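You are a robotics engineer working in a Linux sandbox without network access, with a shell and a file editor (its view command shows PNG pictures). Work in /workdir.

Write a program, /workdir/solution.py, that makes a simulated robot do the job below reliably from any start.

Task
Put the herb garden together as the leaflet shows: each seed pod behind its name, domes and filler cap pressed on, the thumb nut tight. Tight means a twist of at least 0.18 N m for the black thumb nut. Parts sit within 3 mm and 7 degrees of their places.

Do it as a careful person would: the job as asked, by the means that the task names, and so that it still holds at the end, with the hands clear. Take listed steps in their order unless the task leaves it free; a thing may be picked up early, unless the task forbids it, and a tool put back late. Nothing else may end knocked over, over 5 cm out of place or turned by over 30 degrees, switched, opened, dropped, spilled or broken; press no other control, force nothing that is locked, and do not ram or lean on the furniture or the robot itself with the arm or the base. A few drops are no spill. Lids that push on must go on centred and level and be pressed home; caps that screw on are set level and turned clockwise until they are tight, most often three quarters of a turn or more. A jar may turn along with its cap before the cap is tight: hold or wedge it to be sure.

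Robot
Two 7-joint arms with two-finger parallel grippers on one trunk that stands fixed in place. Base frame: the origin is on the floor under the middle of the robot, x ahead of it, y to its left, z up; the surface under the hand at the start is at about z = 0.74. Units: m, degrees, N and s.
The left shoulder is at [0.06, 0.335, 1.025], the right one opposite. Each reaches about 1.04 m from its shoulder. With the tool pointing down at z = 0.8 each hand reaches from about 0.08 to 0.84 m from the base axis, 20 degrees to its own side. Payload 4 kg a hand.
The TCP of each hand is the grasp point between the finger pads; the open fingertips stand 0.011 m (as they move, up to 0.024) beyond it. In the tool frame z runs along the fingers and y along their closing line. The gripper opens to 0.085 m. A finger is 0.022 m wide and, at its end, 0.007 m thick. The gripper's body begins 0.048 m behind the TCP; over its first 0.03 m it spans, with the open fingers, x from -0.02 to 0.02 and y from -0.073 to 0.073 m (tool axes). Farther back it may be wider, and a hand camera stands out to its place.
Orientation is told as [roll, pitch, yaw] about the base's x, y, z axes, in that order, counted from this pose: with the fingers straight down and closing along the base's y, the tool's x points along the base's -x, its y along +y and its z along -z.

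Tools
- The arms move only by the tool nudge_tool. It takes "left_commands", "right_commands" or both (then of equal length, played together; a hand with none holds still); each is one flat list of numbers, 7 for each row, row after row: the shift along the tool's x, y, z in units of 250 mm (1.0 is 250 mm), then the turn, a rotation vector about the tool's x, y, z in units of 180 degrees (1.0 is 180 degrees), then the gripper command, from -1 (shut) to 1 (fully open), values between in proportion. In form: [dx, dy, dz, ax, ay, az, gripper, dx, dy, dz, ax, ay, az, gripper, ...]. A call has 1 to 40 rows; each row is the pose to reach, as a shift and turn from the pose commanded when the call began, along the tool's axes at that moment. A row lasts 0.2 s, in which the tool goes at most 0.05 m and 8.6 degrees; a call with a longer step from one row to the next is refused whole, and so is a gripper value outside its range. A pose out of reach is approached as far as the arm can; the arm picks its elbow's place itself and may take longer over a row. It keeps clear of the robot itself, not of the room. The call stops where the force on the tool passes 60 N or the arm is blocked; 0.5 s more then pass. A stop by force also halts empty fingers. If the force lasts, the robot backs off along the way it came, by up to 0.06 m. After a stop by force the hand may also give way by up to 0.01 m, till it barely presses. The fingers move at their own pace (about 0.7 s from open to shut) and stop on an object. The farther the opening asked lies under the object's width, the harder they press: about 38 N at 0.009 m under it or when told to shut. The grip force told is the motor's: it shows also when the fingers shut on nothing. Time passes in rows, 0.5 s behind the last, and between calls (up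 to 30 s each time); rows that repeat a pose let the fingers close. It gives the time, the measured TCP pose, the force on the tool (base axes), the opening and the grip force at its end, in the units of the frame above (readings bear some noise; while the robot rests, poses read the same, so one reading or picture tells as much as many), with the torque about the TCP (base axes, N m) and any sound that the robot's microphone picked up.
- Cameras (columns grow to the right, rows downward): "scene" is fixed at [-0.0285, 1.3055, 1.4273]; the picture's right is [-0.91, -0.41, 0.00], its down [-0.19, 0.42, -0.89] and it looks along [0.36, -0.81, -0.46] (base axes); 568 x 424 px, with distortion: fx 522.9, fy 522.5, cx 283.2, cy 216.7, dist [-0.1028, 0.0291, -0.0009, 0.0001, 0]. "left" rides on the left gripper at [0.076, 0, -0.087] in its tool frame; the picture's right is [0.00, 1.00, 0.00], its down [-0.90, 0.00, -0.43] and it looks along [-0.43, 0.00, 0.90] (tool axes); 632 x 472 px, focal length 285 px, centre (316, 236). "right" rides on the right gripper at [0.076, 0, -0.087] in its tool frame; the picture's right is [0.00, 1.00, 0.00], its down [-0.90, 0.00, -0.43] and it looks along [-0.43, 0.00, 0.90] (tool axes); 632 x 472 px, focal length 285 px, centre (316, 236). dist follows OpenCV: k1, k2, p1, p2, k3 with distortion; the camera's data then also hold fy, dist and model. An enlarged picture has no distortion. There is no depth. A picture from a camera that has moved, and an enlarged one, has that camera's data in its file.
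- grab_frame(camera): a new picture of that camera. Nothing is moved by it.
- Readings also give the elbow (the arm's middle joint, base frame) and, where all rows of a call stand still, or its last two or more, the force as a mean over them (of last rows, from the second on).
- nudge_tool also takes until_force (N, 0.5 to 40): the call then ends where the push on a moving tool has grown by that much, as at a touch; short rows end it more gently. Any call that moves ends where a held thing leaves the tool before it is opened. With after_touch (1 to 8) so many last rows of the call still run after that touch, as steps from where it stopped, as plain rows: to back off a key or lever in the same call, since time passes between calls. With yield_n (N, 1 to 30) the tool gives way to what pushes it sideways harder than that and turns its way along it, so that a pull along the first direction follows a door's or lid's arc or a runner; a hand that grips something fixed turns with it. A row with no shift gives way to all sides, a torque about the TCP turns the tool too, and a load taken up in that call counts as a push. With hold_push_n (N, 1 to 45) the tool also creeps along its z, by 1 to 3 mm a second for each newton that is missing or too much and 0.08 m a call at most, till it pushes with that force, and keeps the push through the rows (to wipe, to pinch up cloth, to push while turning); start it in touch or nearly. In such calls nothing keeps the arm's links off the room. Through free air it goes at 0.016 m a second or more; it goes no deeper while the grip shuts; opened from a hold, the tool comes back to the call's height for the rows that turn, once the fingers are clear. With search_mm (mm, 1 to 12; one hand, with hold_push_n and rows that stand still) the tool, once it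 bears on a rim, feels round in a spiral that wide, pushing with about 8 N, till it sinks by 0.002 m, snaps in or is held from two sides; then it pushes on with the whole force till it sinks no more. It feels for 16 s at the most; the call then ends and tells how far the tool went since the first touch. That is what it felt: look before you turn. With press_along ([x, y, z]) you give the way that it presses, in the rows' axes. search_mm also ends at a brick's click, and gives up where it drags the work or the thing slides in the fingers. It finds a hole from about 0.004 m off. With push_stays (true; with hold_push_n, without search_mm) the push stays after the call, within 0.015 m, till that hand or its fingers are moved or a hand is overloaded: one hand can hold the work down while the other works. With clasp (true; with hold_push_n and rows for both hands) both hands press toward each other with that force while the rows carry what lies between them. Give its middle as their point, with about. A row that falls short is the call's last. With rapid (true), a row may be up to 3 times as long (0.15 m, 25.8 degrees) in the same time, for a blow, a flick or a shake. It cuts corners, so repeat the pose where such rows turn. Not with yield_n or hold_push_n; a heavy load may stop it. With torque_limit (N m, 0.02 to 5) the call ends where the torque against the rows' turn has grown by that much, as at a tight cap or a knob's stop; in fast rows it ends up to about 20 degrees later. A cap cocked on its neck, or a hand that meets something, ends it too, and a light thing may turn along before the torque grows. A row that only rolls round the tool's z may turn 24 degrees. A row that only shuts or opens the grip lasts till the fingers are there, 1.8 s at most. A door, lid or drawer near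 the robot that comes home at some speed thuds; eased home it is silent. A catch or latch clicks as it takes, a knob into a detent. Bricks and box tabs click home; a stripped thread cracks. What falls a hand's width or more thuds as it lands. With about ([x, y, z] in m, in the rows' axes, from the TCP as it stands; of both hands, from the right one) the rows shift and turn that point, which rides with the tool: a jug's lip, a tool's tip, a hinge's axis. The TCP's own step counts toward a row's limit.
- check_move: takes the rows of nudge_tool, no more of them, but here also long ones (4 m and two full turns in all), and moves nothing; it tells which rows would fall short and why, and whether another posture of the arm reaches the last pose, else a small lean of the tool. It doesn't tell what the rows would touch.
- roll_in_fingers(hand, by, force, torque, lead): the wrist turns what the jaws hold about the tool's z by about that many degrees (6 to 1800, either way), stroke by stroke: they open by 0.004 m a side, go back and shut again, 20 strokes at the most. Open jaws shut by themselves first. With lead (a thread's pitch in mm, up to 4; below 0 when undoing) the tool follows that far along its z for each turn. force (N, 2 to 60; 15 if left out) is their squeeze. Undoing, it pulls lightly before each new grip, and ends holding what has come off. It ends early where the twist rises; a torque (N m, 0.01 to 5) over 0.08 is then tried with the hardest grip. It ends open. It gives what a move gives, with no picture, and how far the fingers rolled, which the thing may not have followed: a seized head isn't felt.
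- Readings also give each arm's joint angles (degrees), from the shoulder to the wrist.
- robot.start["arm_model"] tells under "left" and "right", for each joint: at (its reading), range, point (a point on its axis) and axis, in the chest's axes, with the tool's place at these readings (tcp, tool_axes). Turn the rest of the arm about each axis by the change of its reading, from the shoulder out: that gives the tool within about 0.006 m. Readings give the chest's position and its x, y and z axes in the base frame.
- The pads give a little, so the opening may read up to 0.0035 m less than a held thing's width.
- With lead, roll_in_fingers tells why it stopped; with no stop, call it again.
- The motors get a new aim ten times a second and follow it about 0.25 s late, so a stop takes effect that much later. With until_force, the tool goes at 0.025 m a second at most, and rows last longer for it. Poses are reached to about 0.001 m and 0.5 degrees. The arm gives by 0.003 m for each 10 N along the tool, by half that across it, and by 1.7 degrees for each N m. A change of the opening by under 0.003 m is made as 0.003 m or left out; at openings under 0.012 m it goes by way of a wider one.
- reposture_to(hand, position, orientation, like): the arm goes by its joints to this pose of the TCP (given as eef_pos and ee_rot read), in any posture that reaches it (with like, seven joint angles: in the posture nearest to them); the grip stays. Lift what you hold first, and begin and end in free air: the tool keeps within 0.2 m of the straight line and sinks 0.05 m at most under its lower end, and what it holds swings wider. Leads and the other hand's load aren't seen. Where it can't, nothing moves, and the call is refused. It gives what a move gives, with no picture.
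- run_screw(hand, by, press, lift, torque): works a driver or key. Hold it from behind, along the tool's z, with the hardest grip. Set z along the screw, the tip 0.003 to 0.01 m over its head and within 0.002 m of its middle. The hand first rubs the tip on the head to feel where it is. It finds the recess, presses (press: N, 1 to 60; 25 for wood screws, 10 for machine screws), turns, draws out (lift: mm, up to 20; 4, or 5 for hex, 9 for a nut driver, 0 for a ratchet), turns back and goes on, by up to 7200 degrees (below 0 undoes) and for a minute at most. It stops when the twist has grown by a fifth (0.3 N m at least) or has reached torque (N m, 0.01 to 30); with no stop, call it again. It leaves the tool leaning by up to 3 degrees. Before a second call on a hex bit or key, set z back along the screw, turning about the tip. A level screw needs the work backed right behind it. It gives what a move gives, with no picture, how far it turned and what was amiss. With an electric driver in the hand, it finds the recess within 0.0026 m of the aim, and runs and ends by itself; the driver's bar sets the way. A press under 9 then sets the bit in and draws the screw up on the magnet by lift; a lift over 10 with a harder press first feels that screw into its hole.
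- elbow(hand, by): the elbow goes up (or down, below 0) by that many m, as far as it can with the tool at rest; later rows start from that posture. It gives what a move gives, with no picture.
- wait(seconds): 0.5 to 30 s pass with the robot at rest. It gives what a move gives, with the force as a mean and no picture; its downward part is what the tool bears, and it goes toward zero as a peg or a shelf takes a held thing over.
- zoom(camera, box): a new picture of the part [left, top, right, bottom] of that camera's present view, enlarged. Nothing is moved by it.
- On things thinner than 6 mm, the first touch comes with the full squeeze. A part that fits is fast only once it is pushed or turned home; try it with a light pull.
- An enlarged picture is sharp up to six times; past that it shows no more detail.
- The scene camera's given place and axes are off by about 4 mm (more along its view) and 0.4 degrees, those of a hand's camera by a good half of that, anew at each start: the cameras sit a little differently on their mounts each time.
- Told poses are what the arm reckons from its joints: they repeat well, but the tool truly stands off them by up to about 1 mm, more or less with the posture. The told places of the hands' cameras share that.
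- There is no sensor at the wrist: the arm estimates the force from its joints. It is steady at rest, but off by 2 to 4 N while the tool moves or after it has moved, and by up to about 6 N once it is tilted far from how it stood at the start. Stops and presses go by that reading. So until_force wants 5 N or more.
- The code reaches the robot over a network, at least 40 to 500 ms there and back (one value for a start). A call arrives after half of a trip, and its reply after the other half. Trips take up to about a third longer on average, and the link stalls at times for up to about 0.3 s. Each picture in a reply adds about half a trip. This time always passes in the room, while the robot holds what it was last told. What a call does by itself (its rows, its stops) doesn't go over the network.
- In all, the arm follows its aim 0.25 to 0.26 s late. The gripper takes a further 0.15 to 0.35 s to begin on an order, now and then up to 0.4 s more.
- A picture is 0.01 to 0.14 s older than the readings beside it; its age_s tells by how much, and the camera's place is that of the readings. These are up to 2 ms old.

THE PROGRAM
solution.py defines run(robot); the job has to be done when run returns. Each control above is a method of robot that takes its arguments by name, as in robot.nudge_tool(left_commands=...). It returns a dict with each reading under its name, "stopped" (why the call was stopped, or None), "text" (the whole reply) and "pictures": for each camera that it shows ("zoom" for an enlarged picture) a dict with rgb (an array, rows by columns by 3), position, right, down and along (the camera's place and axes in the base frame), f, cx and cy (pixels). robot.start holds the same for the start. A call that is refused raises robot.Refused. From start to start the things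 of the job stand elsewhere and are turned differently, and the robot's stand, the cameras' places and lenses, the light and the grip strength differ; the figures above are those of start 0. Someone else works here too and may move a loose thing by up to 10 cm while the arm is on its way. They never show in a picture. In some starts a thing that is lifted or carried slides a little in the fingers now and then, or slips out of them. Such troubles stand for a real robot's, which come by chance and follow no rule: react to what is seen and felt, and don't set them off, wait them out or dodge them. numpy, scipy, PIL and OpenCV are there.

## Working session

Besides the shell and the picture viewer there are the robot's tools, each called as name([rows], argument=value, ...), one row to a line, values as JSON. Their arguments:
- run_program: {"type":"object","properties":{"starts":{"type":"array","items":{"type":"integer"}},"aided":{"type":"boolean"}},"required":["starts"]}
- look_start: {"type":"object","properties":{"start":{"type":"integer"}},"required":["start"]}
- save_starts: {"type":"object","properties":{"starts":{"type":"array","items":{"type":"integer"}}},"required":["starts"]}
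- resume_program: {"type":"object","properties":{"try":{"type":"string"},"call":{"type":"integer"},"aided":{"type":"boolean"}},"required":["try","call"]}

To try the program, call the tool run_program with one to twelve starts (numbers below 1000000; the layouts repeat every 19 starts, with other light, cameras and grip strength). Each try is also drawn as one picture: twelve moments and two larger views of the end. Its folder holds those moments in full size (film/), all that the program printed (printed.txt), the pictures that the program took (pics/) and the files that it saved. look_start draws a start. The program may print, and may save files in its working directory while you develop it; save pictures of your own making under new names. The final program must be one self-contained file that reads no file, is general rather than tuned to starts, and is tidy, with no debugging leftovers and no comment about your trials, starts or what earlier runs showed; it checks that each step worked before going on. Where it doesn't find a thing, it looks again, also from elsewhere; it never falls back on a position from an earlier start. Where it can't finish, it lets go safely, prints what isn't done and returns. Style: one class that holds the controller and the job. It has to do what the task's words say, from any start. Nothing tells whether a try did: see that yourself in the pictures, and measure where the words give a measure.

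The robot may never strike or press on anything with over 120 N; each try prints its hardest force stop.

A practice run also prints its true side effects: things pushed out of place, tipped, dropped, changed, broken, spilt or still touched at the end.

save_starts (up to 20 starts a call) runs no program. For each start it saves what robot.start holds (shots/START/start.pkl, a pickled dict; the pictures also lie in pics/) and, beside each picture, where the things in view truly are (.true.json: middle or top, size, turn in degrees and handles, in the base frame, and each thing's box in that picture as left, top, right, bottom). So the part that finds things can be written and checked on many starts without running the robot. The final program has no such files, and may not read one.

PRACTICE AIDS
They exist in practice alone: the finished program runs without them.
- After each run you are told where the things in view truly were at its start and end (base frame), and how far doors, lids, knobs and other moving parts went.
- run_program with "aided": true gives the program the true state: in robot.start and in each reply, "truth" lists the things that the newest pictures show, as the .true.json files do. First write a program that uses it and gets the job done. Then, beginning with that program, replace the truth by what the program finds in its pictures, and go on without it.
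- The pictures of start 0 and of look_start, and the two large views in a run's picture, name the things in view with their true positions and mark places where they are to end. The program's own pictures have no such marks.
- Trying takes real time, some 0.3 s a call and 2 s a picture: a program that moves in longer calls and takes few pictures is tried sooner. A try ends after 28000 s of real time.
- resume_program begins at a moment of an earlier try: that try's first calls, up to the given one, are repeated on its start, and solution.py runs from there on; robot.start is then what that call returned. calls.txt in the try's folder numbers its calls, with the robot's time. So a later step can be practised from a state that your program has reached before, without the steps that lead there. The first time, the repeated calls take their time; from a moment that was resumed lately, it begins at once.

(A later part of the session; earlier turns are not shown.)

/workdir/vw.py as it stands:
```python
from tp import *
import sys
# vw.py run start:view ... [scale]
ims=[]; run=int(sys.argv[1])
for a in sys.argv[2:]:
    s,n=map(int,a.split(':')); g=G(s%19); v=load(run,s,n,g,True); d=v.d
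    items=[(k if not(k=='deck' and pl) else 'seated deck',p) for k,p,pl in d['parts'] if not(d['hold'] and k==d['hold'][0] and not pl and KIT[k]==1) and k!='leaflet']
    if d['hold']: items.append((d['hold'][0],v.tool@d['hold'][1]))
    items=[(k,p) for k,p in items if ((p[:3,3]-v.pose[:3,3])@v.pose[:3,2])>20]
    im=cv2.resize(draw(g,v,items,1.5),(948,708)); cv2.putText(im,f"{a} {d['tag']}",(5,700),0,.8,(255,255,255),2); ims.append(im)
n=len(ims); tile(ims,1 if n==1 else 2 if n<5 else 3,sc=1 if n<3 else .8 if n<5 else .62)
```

```bash
cd /workdir && grep -n roll_in *.py runs/0{02,03,04,05,07,08,09,10,11}*/solution.py | grep -v '^solution' | cut -c1-200 | head; for r in 010_start3 011_start3; do tail -n 12 runs/$r/printed.txt | cut -c1-220; done; awk '{c=substr($2,2)+0} c>=387&&c<=412' runs/014_start0/log.txt | grep -o 'Tz [-0-9.]*\|q7 [-0-9.]*' | tr '\n' ' '; python vw.py 14 0:101 0:106 0:110 9:64 9:66 9:70
```

```text
e5.py:27:        x.r=robot.roll_in_fingers(hand=L,by=720,lead=1.0,torque=.25,force=20); x.say(); print(x.r['t'],x.r['left_finger_gap'],time.time()-T0)
e6.py:15:    x.r=robot.roll_in_fingers(hand=L,by=1080,lead=2.0,torque=.3,force=20); x.say(); print(x.r['t'],x.r['left_finger_gap'],time.time()-T0)
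e7.py:41:    x.r=robot.roll_in_fingers(hand=L,by=1080,lead=2.0,torque=.3,force=20); x.say(); print(x.r['t'],x.r['left_finger_gap'],time.time()-T0)
runs/008_start3/solution.py:88:        x.r=robot.roll_in_fingers(hand=L,by=720,lead=1.0,torque=.25,force=20); x.say(); print(x.r['t'],x.r['left_finger_gap'],time.time()-T0)
runs/009_start3/solution.py:76:    x.r=robot.roll_in_fingers(hand=L,by=1080,lead=2.0,torque=.3,force=20); x.say(); print(x.r['t'],x.r['left_finger_gap'],time.time()-T0)
runs/010_start12/solution.py:102:    x.r=robot.roll_in_fingers(hand=L,by=1080,lead=2.0,torque=.3,force=20); x.say(); print(x.r['t'],x.r['left_finger_gap'],time.time()-T0)
runs/010_start3/solution.py:102:    x.r=robot.roll_in_fingers(hand=L,by=1080,lead=2.0,torque=.3,force=20); x.say(); print(x.r['t'],x.r['left_finger_gap'],time.time()-T0)
  T lamp post [0.623, 0.045, 0.863] -90.0 1 [0.773, 0.954]
  T white lamp hood [0.576, 0.045, 0.93] -90.0 3 [0.916, 0.945]
  >> ["left joints allow a turn about the tool's z of: [210.0, -170.0]"] [0.6219, 0.0453, 0.9736] [-0.05, -0.3, 0.2] [0.4493, -0.35, 1.05] [0.46, 0.32, -0.02]
82.0 [0.1, 0.5, 169.8] [-0.8, 0.9, 4.5] -17.5
  >> ["left joints allow a turn about the tool's z of: [50.0, -330.0]"] [0.6218, 0.0446, 0.9731] [-0.03, -0.19, 0.1] [0.4493, -0.3501, 1.05] [0.47, 0.35, -0.01]
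87.0 [-0.2, -0.3, 9.7] [-0.1, -0.9, 4.3] 132.0
  T lamp post [0.623, 0.045, 0.86] -92.0 0 [0.77, 0.951]
  T white lamp hood [0.577, 0.046, 0.928] -92.0 3 [0.915, 0.941]
  >> ['fingers rolled: 750.0', 'strokes: 5'] [0.6214, 0.0457, 0.9719] [-0.22, -0.17, 0.17] [0.4495, -0.3501, 1.0499] [0.19, 0.18, 0.08]
148.6 0.0441 344.44600677490234
  T lamp post [0.622, 0.045, 0.861] -90.0 1 [0.77, 0.951]
  T white lamp hood [0.574, 0.045, 0.927] -90.0 4 [0.913, 0.942]
5 226.6 [0.6219, 0.0449, 0.9689] [0.6, 0.1, -104.7] [2.4, -0.9, -0.2] [0.14, -0.23, 0.56] -84.1 0.0296 43.4  []
5 227.9 [0.6217, 0.0449, 0.9689] [0.8, 0.2, -109.9] [2.6, -1.0, -1.3] [-0.01, -0.24, 0.43] -79.1 0.0296 43.1  []
5 229.2 [0.622, 0.0449, 0.9689] [0.9, 0.3, -114.7] [2.0, 0.1, -0.7] [0.01, -0.23, 0.52] -74.6 0.0296 42.8  []
5 230.5 [0.6219, 0.0451, 0.9689] [1.0, 0.4, -119.6] [2.3, 1.2, 0.2] [-0.28, -0.36, 0.58] -69.9 0.0296 43.3  []
5 231.8 [0.6217, 0.0445, 0.9688] [0.7, 0.4, -124.7] [2.5, 1.1, -1.0] [-0.23, -0.18, 0.48] -65.4 0.0296 43.5  []
5 233.0 [0.6217, 0.0441, 0.9686] [0.7, 0.3, -129.4] [1.6, 1.2, 1.1] [-0.28, -0.02, 0.72] -60.9 0.0292 43.9  []
  T herb trough [0.564, 0.045, 0.776] -90.0 0 [0.74, 0.812]
  T lamp post [0.623, 0.045, 0.861] -94.0 0 [0.77, 0.951]
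  T white lamp hood [0.577, 0.051, 0.93] -97.0 0 [0.919, 0.94]
  T herb trough [0.564, 0.045, 0.776] -90.0 0 [0.74, 0.812]
  T lamp post [0.622, 0.045, 0.861] -90.0 1 [0.77, 0.951]
  T white lamp hood [0.574, 0.048, 0.929] -94.0 1 [0.917, 0.941]
Tz 0.22 q7 -138.3 Tz 0.19 q7 -138.2 Tz 0.12 q7 119.6 Tz 0.11 q7 119.6 Tz 0.03 q7 89.3 Tz 0.04 q7 89.3 Tz 0.03 q7 84.6 Tz 0.01 q7 79.9 Tz 0.15 q7 75.3 Tz 0.01 q7 70.8 Tz 0.05 q7 65.9 Tz 0.0 q7 60.7 Tz 0.17 q7 56.1 Tz 0.09 q7 56.3 Tz 0.16 q7 123.4 Tz 0.07 q7 123.3 Tz 0.07 q7 -121.8 Tz -0.02 q7 -122.0 Tz 0.07 q7 121.2 Tz -0.03 q7 121.2 Tz -0.02 q7 78.4 Tz -0.02 q7 78.4 Tz 0.06 q7 73.8 Tz 0.07 q7 69.2 Tz 0.04 q7 64.2 Tz 0.02 q7 59.5 
```

View /workdir/v/m1.png

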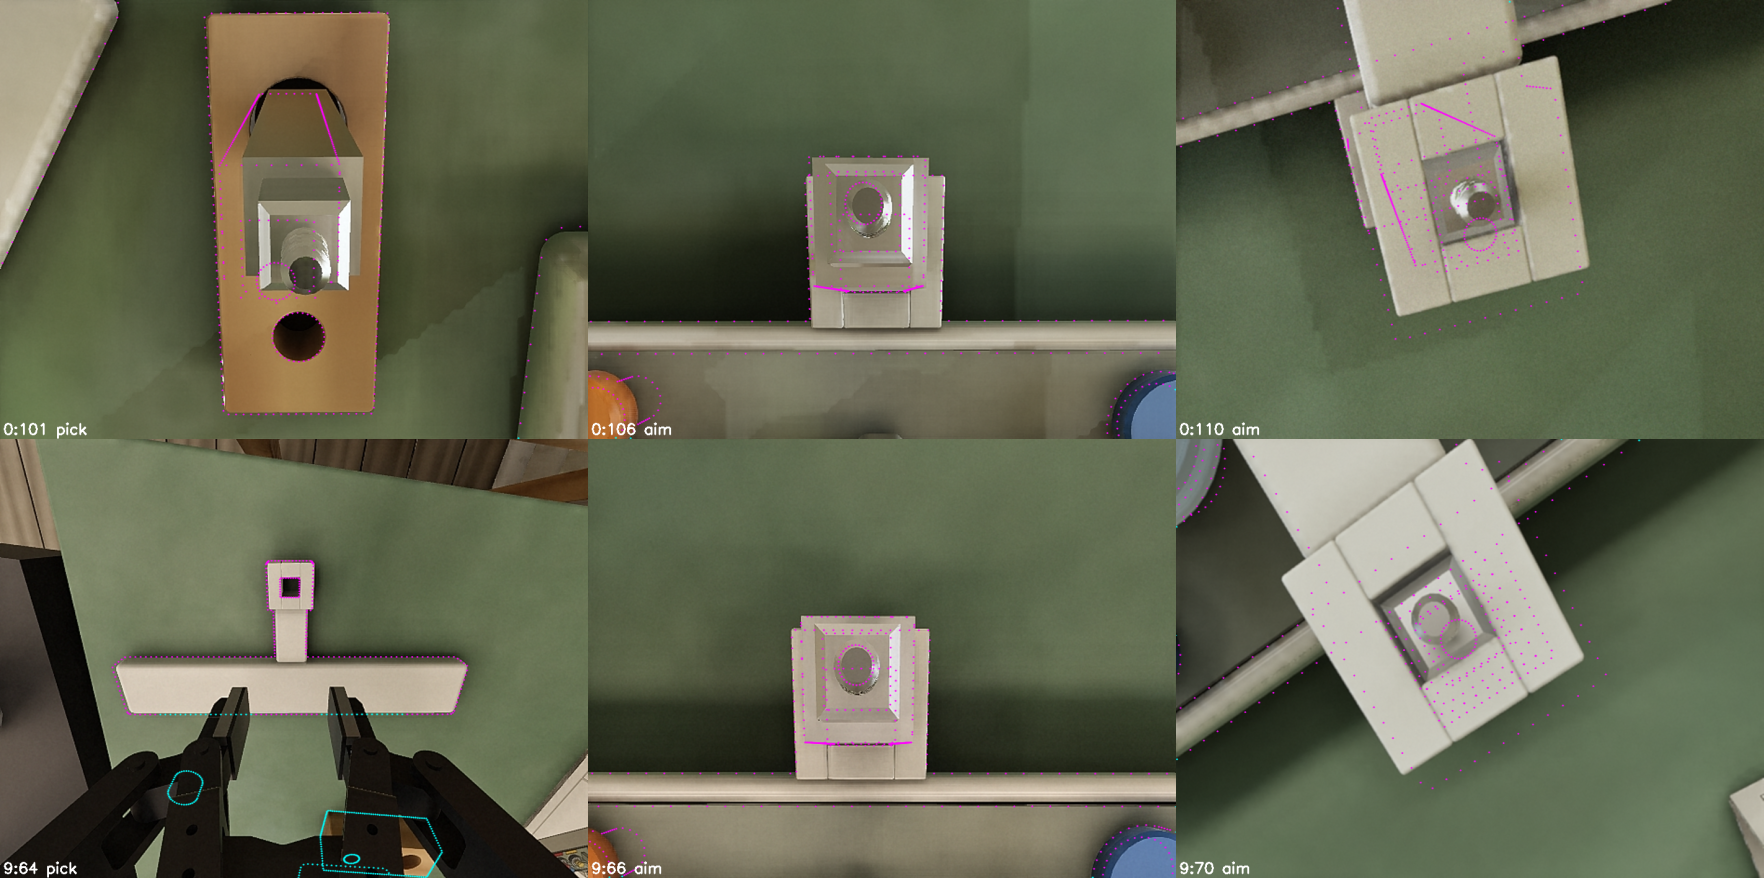

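```bash
cd /workdir && for r in 009_start3 010_start3 010_start12; do echo == $r; grep -A3 -i 'rolled' runs/$r/printed.txt | cut -c1-260 | head -n 16; done; tail -n 30 runs/011_start3/printed.txt | head -n 18 | cut -c1-150
```

```text
== 009_start3
  >> ['fingers rolled: 3.0', 'strokes: 3', 'stopped: it turns too hard, or the strokes slip, at about 0.02 N m'] [0.6218, 0.0434, 0.9745] [-0.1, -0.23, 0.23] [0.4514, -0.3496, 1.0424] [-0.01, 0.11, 0.1]
293.8 0.0128 255.55526733398438
  T lamp post [0.623, 0.045, 0.861] -90.0 1 [0.77, 0.952]
  T white lamp hood [0.575, 0.047, 0.933] -90.0 6 [0.915, 0.951]
== 010_start3
  >> ['fingers rolled: 750.0', 'strokes: 5'] [0.6214, 0.0457, 0.9719] [-0.22, -0.17, 0.17] [0.4495, -0.3501, 1.0499] [0.19, 0.18, 0.08]
148.6 0.0441 344.44600677490234
  T lamp post [0.622, 0.045, 0.861] -90.0 1 [0.77, 0.951]
  T white lamp hood [0.574, 0.045, 0.927] -90.0 4 [0.913, 0.942]
== 010_start12
-311.1 156.5 [0.621, 0.0459, 0.972] [0.6, -0.2, -69.4] [-0.4, 0.6, 2.0] [-0.15, -0.11, 0.27] -119.6 0.0412 0.0  []
290 164.3 [0.6217, 0.045, 0.9711] [-0.3, -0.6, 0.5] [0.1, 0.6, -1.9] [-0.21, -0.16, 0.15] 133.2 0.0296 26.4  []
-283.1 171.1 [0.6208, 0.0449, 0.9715] [0.8, -0.1, -76.5] [-0.6, 0.9, -1.4] [-0.17, -0.08, 0.22] -111.0 0.0424 0.0  []
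290 178.7 [0.6212, 0.0451, 0.9706] [-0.1, -0.8, -6.4] [-0.9, 1.0, -0.1] [-0.34, -0.08, 0.04] 140.0 0.0296 26.7  []
-289.9 186.2 [0.6212, 0.0452, 0.9709] [0.7, -0.2, -76.4] [-0.9, -0.7, -1.3] [0.01, -0.28, 0.09] -112.0 0.0424 0.0  []
290 196.1 [0.6219, 0.0447, 0.9693] [-0.1, -0.8, -6.7] [-1.1, -1.0, -0.4] [-0.14, -0.24, 0.1] 140.4 0.03 26.4  []
-290.2 203.2 [0.6209, 0.0449, 0.9698] [0.9, -0.2, -76.1] [-0.8, 1.2, -0.5] [-0.28, -0.3, 0.12] -111.7 0.042 0.1  []
290 210.8 [0.6213, 0.0453, 0.9686] [-0.1, -0.7, -6.4] [0.7, -1.1, -0.3] [-0.02, -0.05, 0.21] 137.9 0.0296 26.1  []
-287.8 218.2 [0.6215, 0.0447, 0.9694] [0.7, -0.4, -78.2] [-0.8, 0.3, 0.4] [-0.09, -0.22, 0.16] -107.7 0.0424 0.1  []
290 220.9 [0.6217, 0.0449, 0.969] [0.7, -0.2, -85.9] [0.9, 1.0, 0.2] [-0.2, -0.09, -0.18] -101.6 0.0296 25.3 stopped in row 2 (left hand): the torque 
  T herb trough [0.564, 0.045, 0.776] -90.0 0 [0.74, 0.812]
  T lamp post [0.623, 0.045, 0.861] -88.0 1 [0.77, 0.951]
  T white lamp hood [0.576, 0.046, 0.93] -91.0 1 [0.919, 0.94]
5 222.8 [0.6217, 0.0447, 0.969] [0.7, -0.1, -90.3] [1.1, -0.9, -0.3] [0.11, -0.01, 0.16] -97.4 0.0296 44.0  []
5 224.1 [0.6221, 0.0447, 0.969] [0.6, -0.1, -95.0] [-0.1, 0.2, -0.7] [-0.2, -0.23, 0.35] -93.2 0.0296 44.4  []
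5 225.3 [0.6218, 0.0449, 0.969] [0.7, -0.1, -99.9] [4.2, 0.4, -0.2] [-0.2, 0.04, 0.45] -88.5 0.0296 43.4  []
5 226.6 [0.6219, 0.0449, 0.9689] [0.6, 0.1, -104.7] [2.4, -0.9, -0.2] [0.14, -0.23, 0.56] -84.1 0.0296 43.4  []
5 227.9 [0.6217, 0.0449, 0.9689] [0.8, 0.2, -109.9] [2.6, -1.0, -1.3] [-0.01, -0.24, 0.43] -79.1 0.0296 43.1  []
```

```bash
cd /workdir && wc -l src/* && cat src/a_head.py
```

```text
  188 src/a_head.py
  233 src/b_see.py
  174 src/c_find.py
  218 src/d_move.py
  330 src/e_job.py
   18 src/x_data.py
    5 src/x_run.py
   51 src/z_dev.py
 1217 total
"""Puts the herb garden together with two arms, guided by the hand cameras.

Lengths are in millimetres and angles in degrees. A pose is a 4 x 4 matrix in the base frame.
A part's own frame stands on the middle of its foot; the frames of trough, deck and hood have
x along their length and y toward the post.
"""
from itertools import product
from types import SimpleNamespace as Record

import cv2
import numpy as np
from scipy.optimize import least_squares, linear_sum_assignment
from scipy.spatial import KDTree
from scipy.spatial.transform import Rotation

HANDS = ('left', 'right')
TABLE = 740.0
WORKSPACE = ((180, 1020), (-760, 760))

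# Pixel classes. A pixel is SEEN and of any number of colours, or COVERED by a known thing, or neither.
MAT, PALE, BLACK, BROWN, WOOD, CLEAR, BLUE, PURPLE, RED, ORANGE, YELLOW, GREEN, SEEN, COVERED = (
    1 << bit for bit in range(14))
HERBS = {'basil': GREEN, 'chive': PURPLE, 'dill': YELLOW, 'thyme': RED}
LABEL = GREEN | PURPLE | YELLOW | RED

# What is on the table, in the order in which it is looked for. The post stands in the holder.
LARGE = ('deck', 'trough', 'leaflet', 'hood', 'holder')
ROUND = (*HERBS, 'basket', 'dome', 'cap', 'dipstick', 'nut')
KIT = {kind: 4 if kind in ('basket', 'dome') else 1 for kind in LARGE + ROUND}

# The kit. Deck places are in the deck's frame, the others in the trough's.
DECK_FOOT, DECK_TOP = 64, 6
PLANT_HOLES = [(x, -7.9) for x in (-116, -50.4, 50.4, 116)]
LABEL_Y = -43.9
FILLER_HOLE, DIPSTICK_HOLE = (83, 34.1), (-83, 36)
SOCKET_Y, RIM = 78.5, 72
POST_FOOT, SHOULDER, STUD_TOP = 30, 150, 181
HUB_Y, HUB_TOP = 46, 20
HOLDER_FLOOR = 6

# How each kind is held: its width, the height of the fingertips on it, the point between the
# pads, how far the jaws are driven under its width, and the turns of the jaws that suit it.
ANY_TURN = range(0, 360, 15)
GRIPS = {
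    'deck': Record(width=14, tip=11, pinch=(0, 0, 24), squeeze=12, turns=(90, 270)),
    'basket': Record(width=47, tip=44, pinch=(0, 0, 53), squeeze=3.5, turns=ANY_TURN),
    'dome': Record(width=54, tip=7, pinch=(0, 0, 22), squeeze=2.5, turns=ANY_TURN),
    'cap': Record(width=28, tip=12, pinch=(0, 0, 21), squeeze=4, turns=ANY_TURN),
    'dipstick': Record(width=22, tip=52, pinch=(0, 0, 65), squeeze=4, turns=ANY_TURN),
    'post': Record(width=18, tip=120, pinch=(0, 0, 137), squeeze=12, turns=(0, 90, 180, 270)),
    'hood': Record(width=24, tip=2.5, pinch=(0, 4, 13), squeeze=12, turns=(270, 90)),
    'nut': Record(width=30, tip=4, pinch=(0, 0, 13), squeeze=4, turns=ANY_TURN),
    **{herb: Record(width=30, tip=42, pinch=(0, 0, 51), squeeze=3.5, turns=ANY_TURN) for herb in HERBS},
}

# The robot.
DOWN = np.diag([-1., 1, -1, 1])
SHOULDERS = {'left': np.array([60., 335, 1025]), 'right': np.array([60., -335, 1025])}
UPPER_ARM, FOREARM, WRIST_TO_TCP = 420.8, 314.3, 309.5
NEAREST, FARTHEST = 275, 724
CAMERA = np.array([[0, -.9025, -.4307, 76], [1, 0, 0, 0], [0, -.4307, .9025, -87], [0, 0, 0, 1]])
WIDEST, RELEASE, PRESS_GAP = 85, 8, 12
LEANS = (0, 8, -8, 16, -16, 25, -25, 35, -35)
SURVEY_SPOTS = ((400, 130, 0), (590, 130, 20), (590, 450, 20), (420, 500, 0))
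OTHER_SPOTS = ((330, 300, -10), (500, -30, 10), (660, 290, 35), (520, 620, 15))


class HerbGarden:
    """The controller (seeing, planning, moving) and the job."""

    class Setback(Exception):
        """A step did not work out; it may be tried again."""

    def __init__(self, robot):
        self.robot = robot
        self.state = robot.start
        self.shapes = self.build_shapes()
        self.parts, self.seated = [], []
        self.working, self.snaps = 'left', 0
        self.mount = {hand: np.eye(4) for hand in HANDS}
        self.mat, self.mat_colour = None, {}
        self.opening = {hand: WIDEST for hand in HANDS}
        self.held = {hand: None for hand in HANDS}

    # ---------------------------------------------------------------- geometry

    @staticmethod
    def frame(x=0., y=0., z=0., roll=0., pitch=0., yaw=0.):
        pose = np.eye(4)
        pose[:3, :3] = Rotation.from_euler('xyz', [roll, pitch, yaw], degrees=True).as_matrix()
        pose[:3, 3] = x, y, z
        return pose

    @staticmethod
    def apply(pose, points):
        return np.asarray(points) @ pose[:3, :3].T + pose[:3, 3]

    @staticmethod
    def shifted(pose, x=0., y=0., z=0.):
        moved = pose.copy()
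        moved[:3, 3] += x, y, z
        return moved

    @staticmethod
    def heading(vector):
        return np.degrees(np.arctan2(vector[1], vector[0]))

    @staticmethod
    def resample(loop, spacing):
        """Evenly spaced points on a closed polygon, and the edge that each lies on."""
        closed = np.vstack([loop, loop[:1]])
        way = np.r_[0, np.cumsum(np.linalg.norm(np.diff(closed, axis=0), axis=1))]
        count = max(8, int(way[-1] / spacing))
        at = (np.arange(count) + .5) * way[-1] / count
        points = np.column_stack([np.interp(at, way, column) for column in closed.T])
        return points, np.searchsorted(way, at) - 1

    def solid(self, colours, levels, core=(0, 0), at=(0, 0), on=None, lean=0.):
        """A convex body: a rectangle (half sizes: core) grown by a radius at each (z, radius).

        With `on` it is a flat mark on that body of its shape. `lean` shears it along y.
        """
        angles = np.radians(np.arange(4.5, 360, 9))
        circle = np.column_stack([np.cos(angles), np.sin(angles)])

        def ring(z, radius, inset=0.):
            half = np.maximum(np.array(core) - max(inset - radius, 0), 0)
            flat = np.sign(circle) * half + circle * max(radius - inset, .01) + at
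            return np.column_stack([flat + (0, lean * z), np.full(len(flat), z)])

        heights, radii = np.array(levels, float).T
        skin = [self.resample(ring(z, np.interp(z, heights, radii)), 4)[0]
                for z in np.unique(np.r_[heights, np.arange(heights[0], heights[-1], 14)])]
        skin += [self.resample(ring(heights[-1], radii[-1], inset), 10)[0]
                 for inset in np.arange(8, min(core) + radii[-1], 8)]
        return Record(colours=colours, on=on, skin=np.vstack(skin),
                      corners=np.vstack([ring(z, radius) for z, radius in levels]))

    def build_shapes(self):
        """What each kind of thing looks like: its bodies, then the marks on them."""
        solid = self.solid
        shapes = {
            'trough': [
                solid(PALE, [(0, 5), (3, 8), (RIM - 2, 8), (RIM, 6.5)], (157, 52)),
                solid(PALE, [(0, .5), (RIM, .5)], (18, 18), (0, SOCKET_Y)),
                solid(0, [(RIM, .3)], (9.2, 9.2), (0, SOCKET_Y), on=1)],
            'deck': [
                solid(PALE | LABEL, [(0, 5), (DECK_TOP, 5)], (153, 48)),
                solid(0, [(DECK_TOP, 3), (28, 3), (30, 1)], (4, 27)),
                *[solid(LABEL, [(DECK_TOP, .1)], (24.8, 6.8), (x, LABEL_Y), on=0)
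                  for x, _ in PLANT_HOLES],
                *[solid(0, [(DECK_TOP, 21.2)], at=hole, on=0) for hole in PLANT_HOLES],
                solid(0, [(DECK_TOP, 10.5)], at=FILLER_HOLE, on=0),
                solid(0, [(DECK_TOP, 7.8)], at=DIPSTICK_HOLE, on=0)],
            'basket': [
                solid(BLACK, [(42, 23.5), (56, 23.5)]),
                solid(BLACK, [(0, 15.5), (2, 16.5), (42, 20.5)])],
            'dome': [solid(CLEAR, [(0, 27), (28, 27), (36, 23)])],
            'cap': [
                solid(BLUE, [(10, 14), (23, 14), (24, 13)]),
                solid(BLUE, [(0, 9), (2, 10.3), (10, 10.3)])],
            'dipstick': [
                solid(ORANGE | WOOD, [(49, 11), (69, 11), (71, 9)]),
                solid(PALE | BLACK, [(0, 6), (2, 7.2), (49, 7.2)])],
            'post': [
                solid(0, [(0, .1), (SHOULDER, .1)], (8.9, 8.9)),
                solid(0, [(SHOULDER, 1.5), (167.5, 1.5), (169, .1)], (4.7, 4.7)),
                solid(0, [(169, 3), (STUD_TOP - 1, 3), (STUD_TOP, 2.3)]),
                solid(0, [(SHOULDER, .1)], (8.9, 8.9), on=0),
                solid(0, [(169, .1)], (4.7, 4.7), on=1),
                solid(0, [(STUD_TOP, 2.3)], on=2)],
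            'hood': [
                solid(PALE, [(0, 1), (3, 4), (17, 4), (20, 1)], (136, 20), (0, -37.5)),
                solid(PALE, [(0, .5), (HUB_TOP, .5)], (15, 15), (0, HUB_Y)),
                solid(PALE, [(2, 1), (16, 1)], (11, 23), (0, 8.5)),
                solid(0, [(HUB_TOP, .2)], (6.3, 6.3), (0, HUB_Y), on=1)],
            'nut': [solid(BLACK, [(0, 15), (16.5, 15), (18, 13.5)])],
            'holder': [
                solid(WOOD, [(0, 1), (36, 1)], (24, 59), (0, -30)),
                solid(BROWN | BLACK, [(36, 8.3)], at=(0, -63), on=0)],
            'leaflet': [solid(PALE, [(0, 1), (260, 1)], (210, 1), lean=.577)],
        }
        for herb, colour in HERBS.items():
            shapes[herb] = [solid(colour, [(46, 15), (54, 15)]),
                            solid(BROWN | BLACK, [(0, 11.5), (1.5, 12.5), (28, 15), (46, 15)])]
        shapes['seated deck'] = [solid(0, [(DECK_TOP, 5)], (153, 48)), *shapes['deck'][1:]]
        return shapes
```

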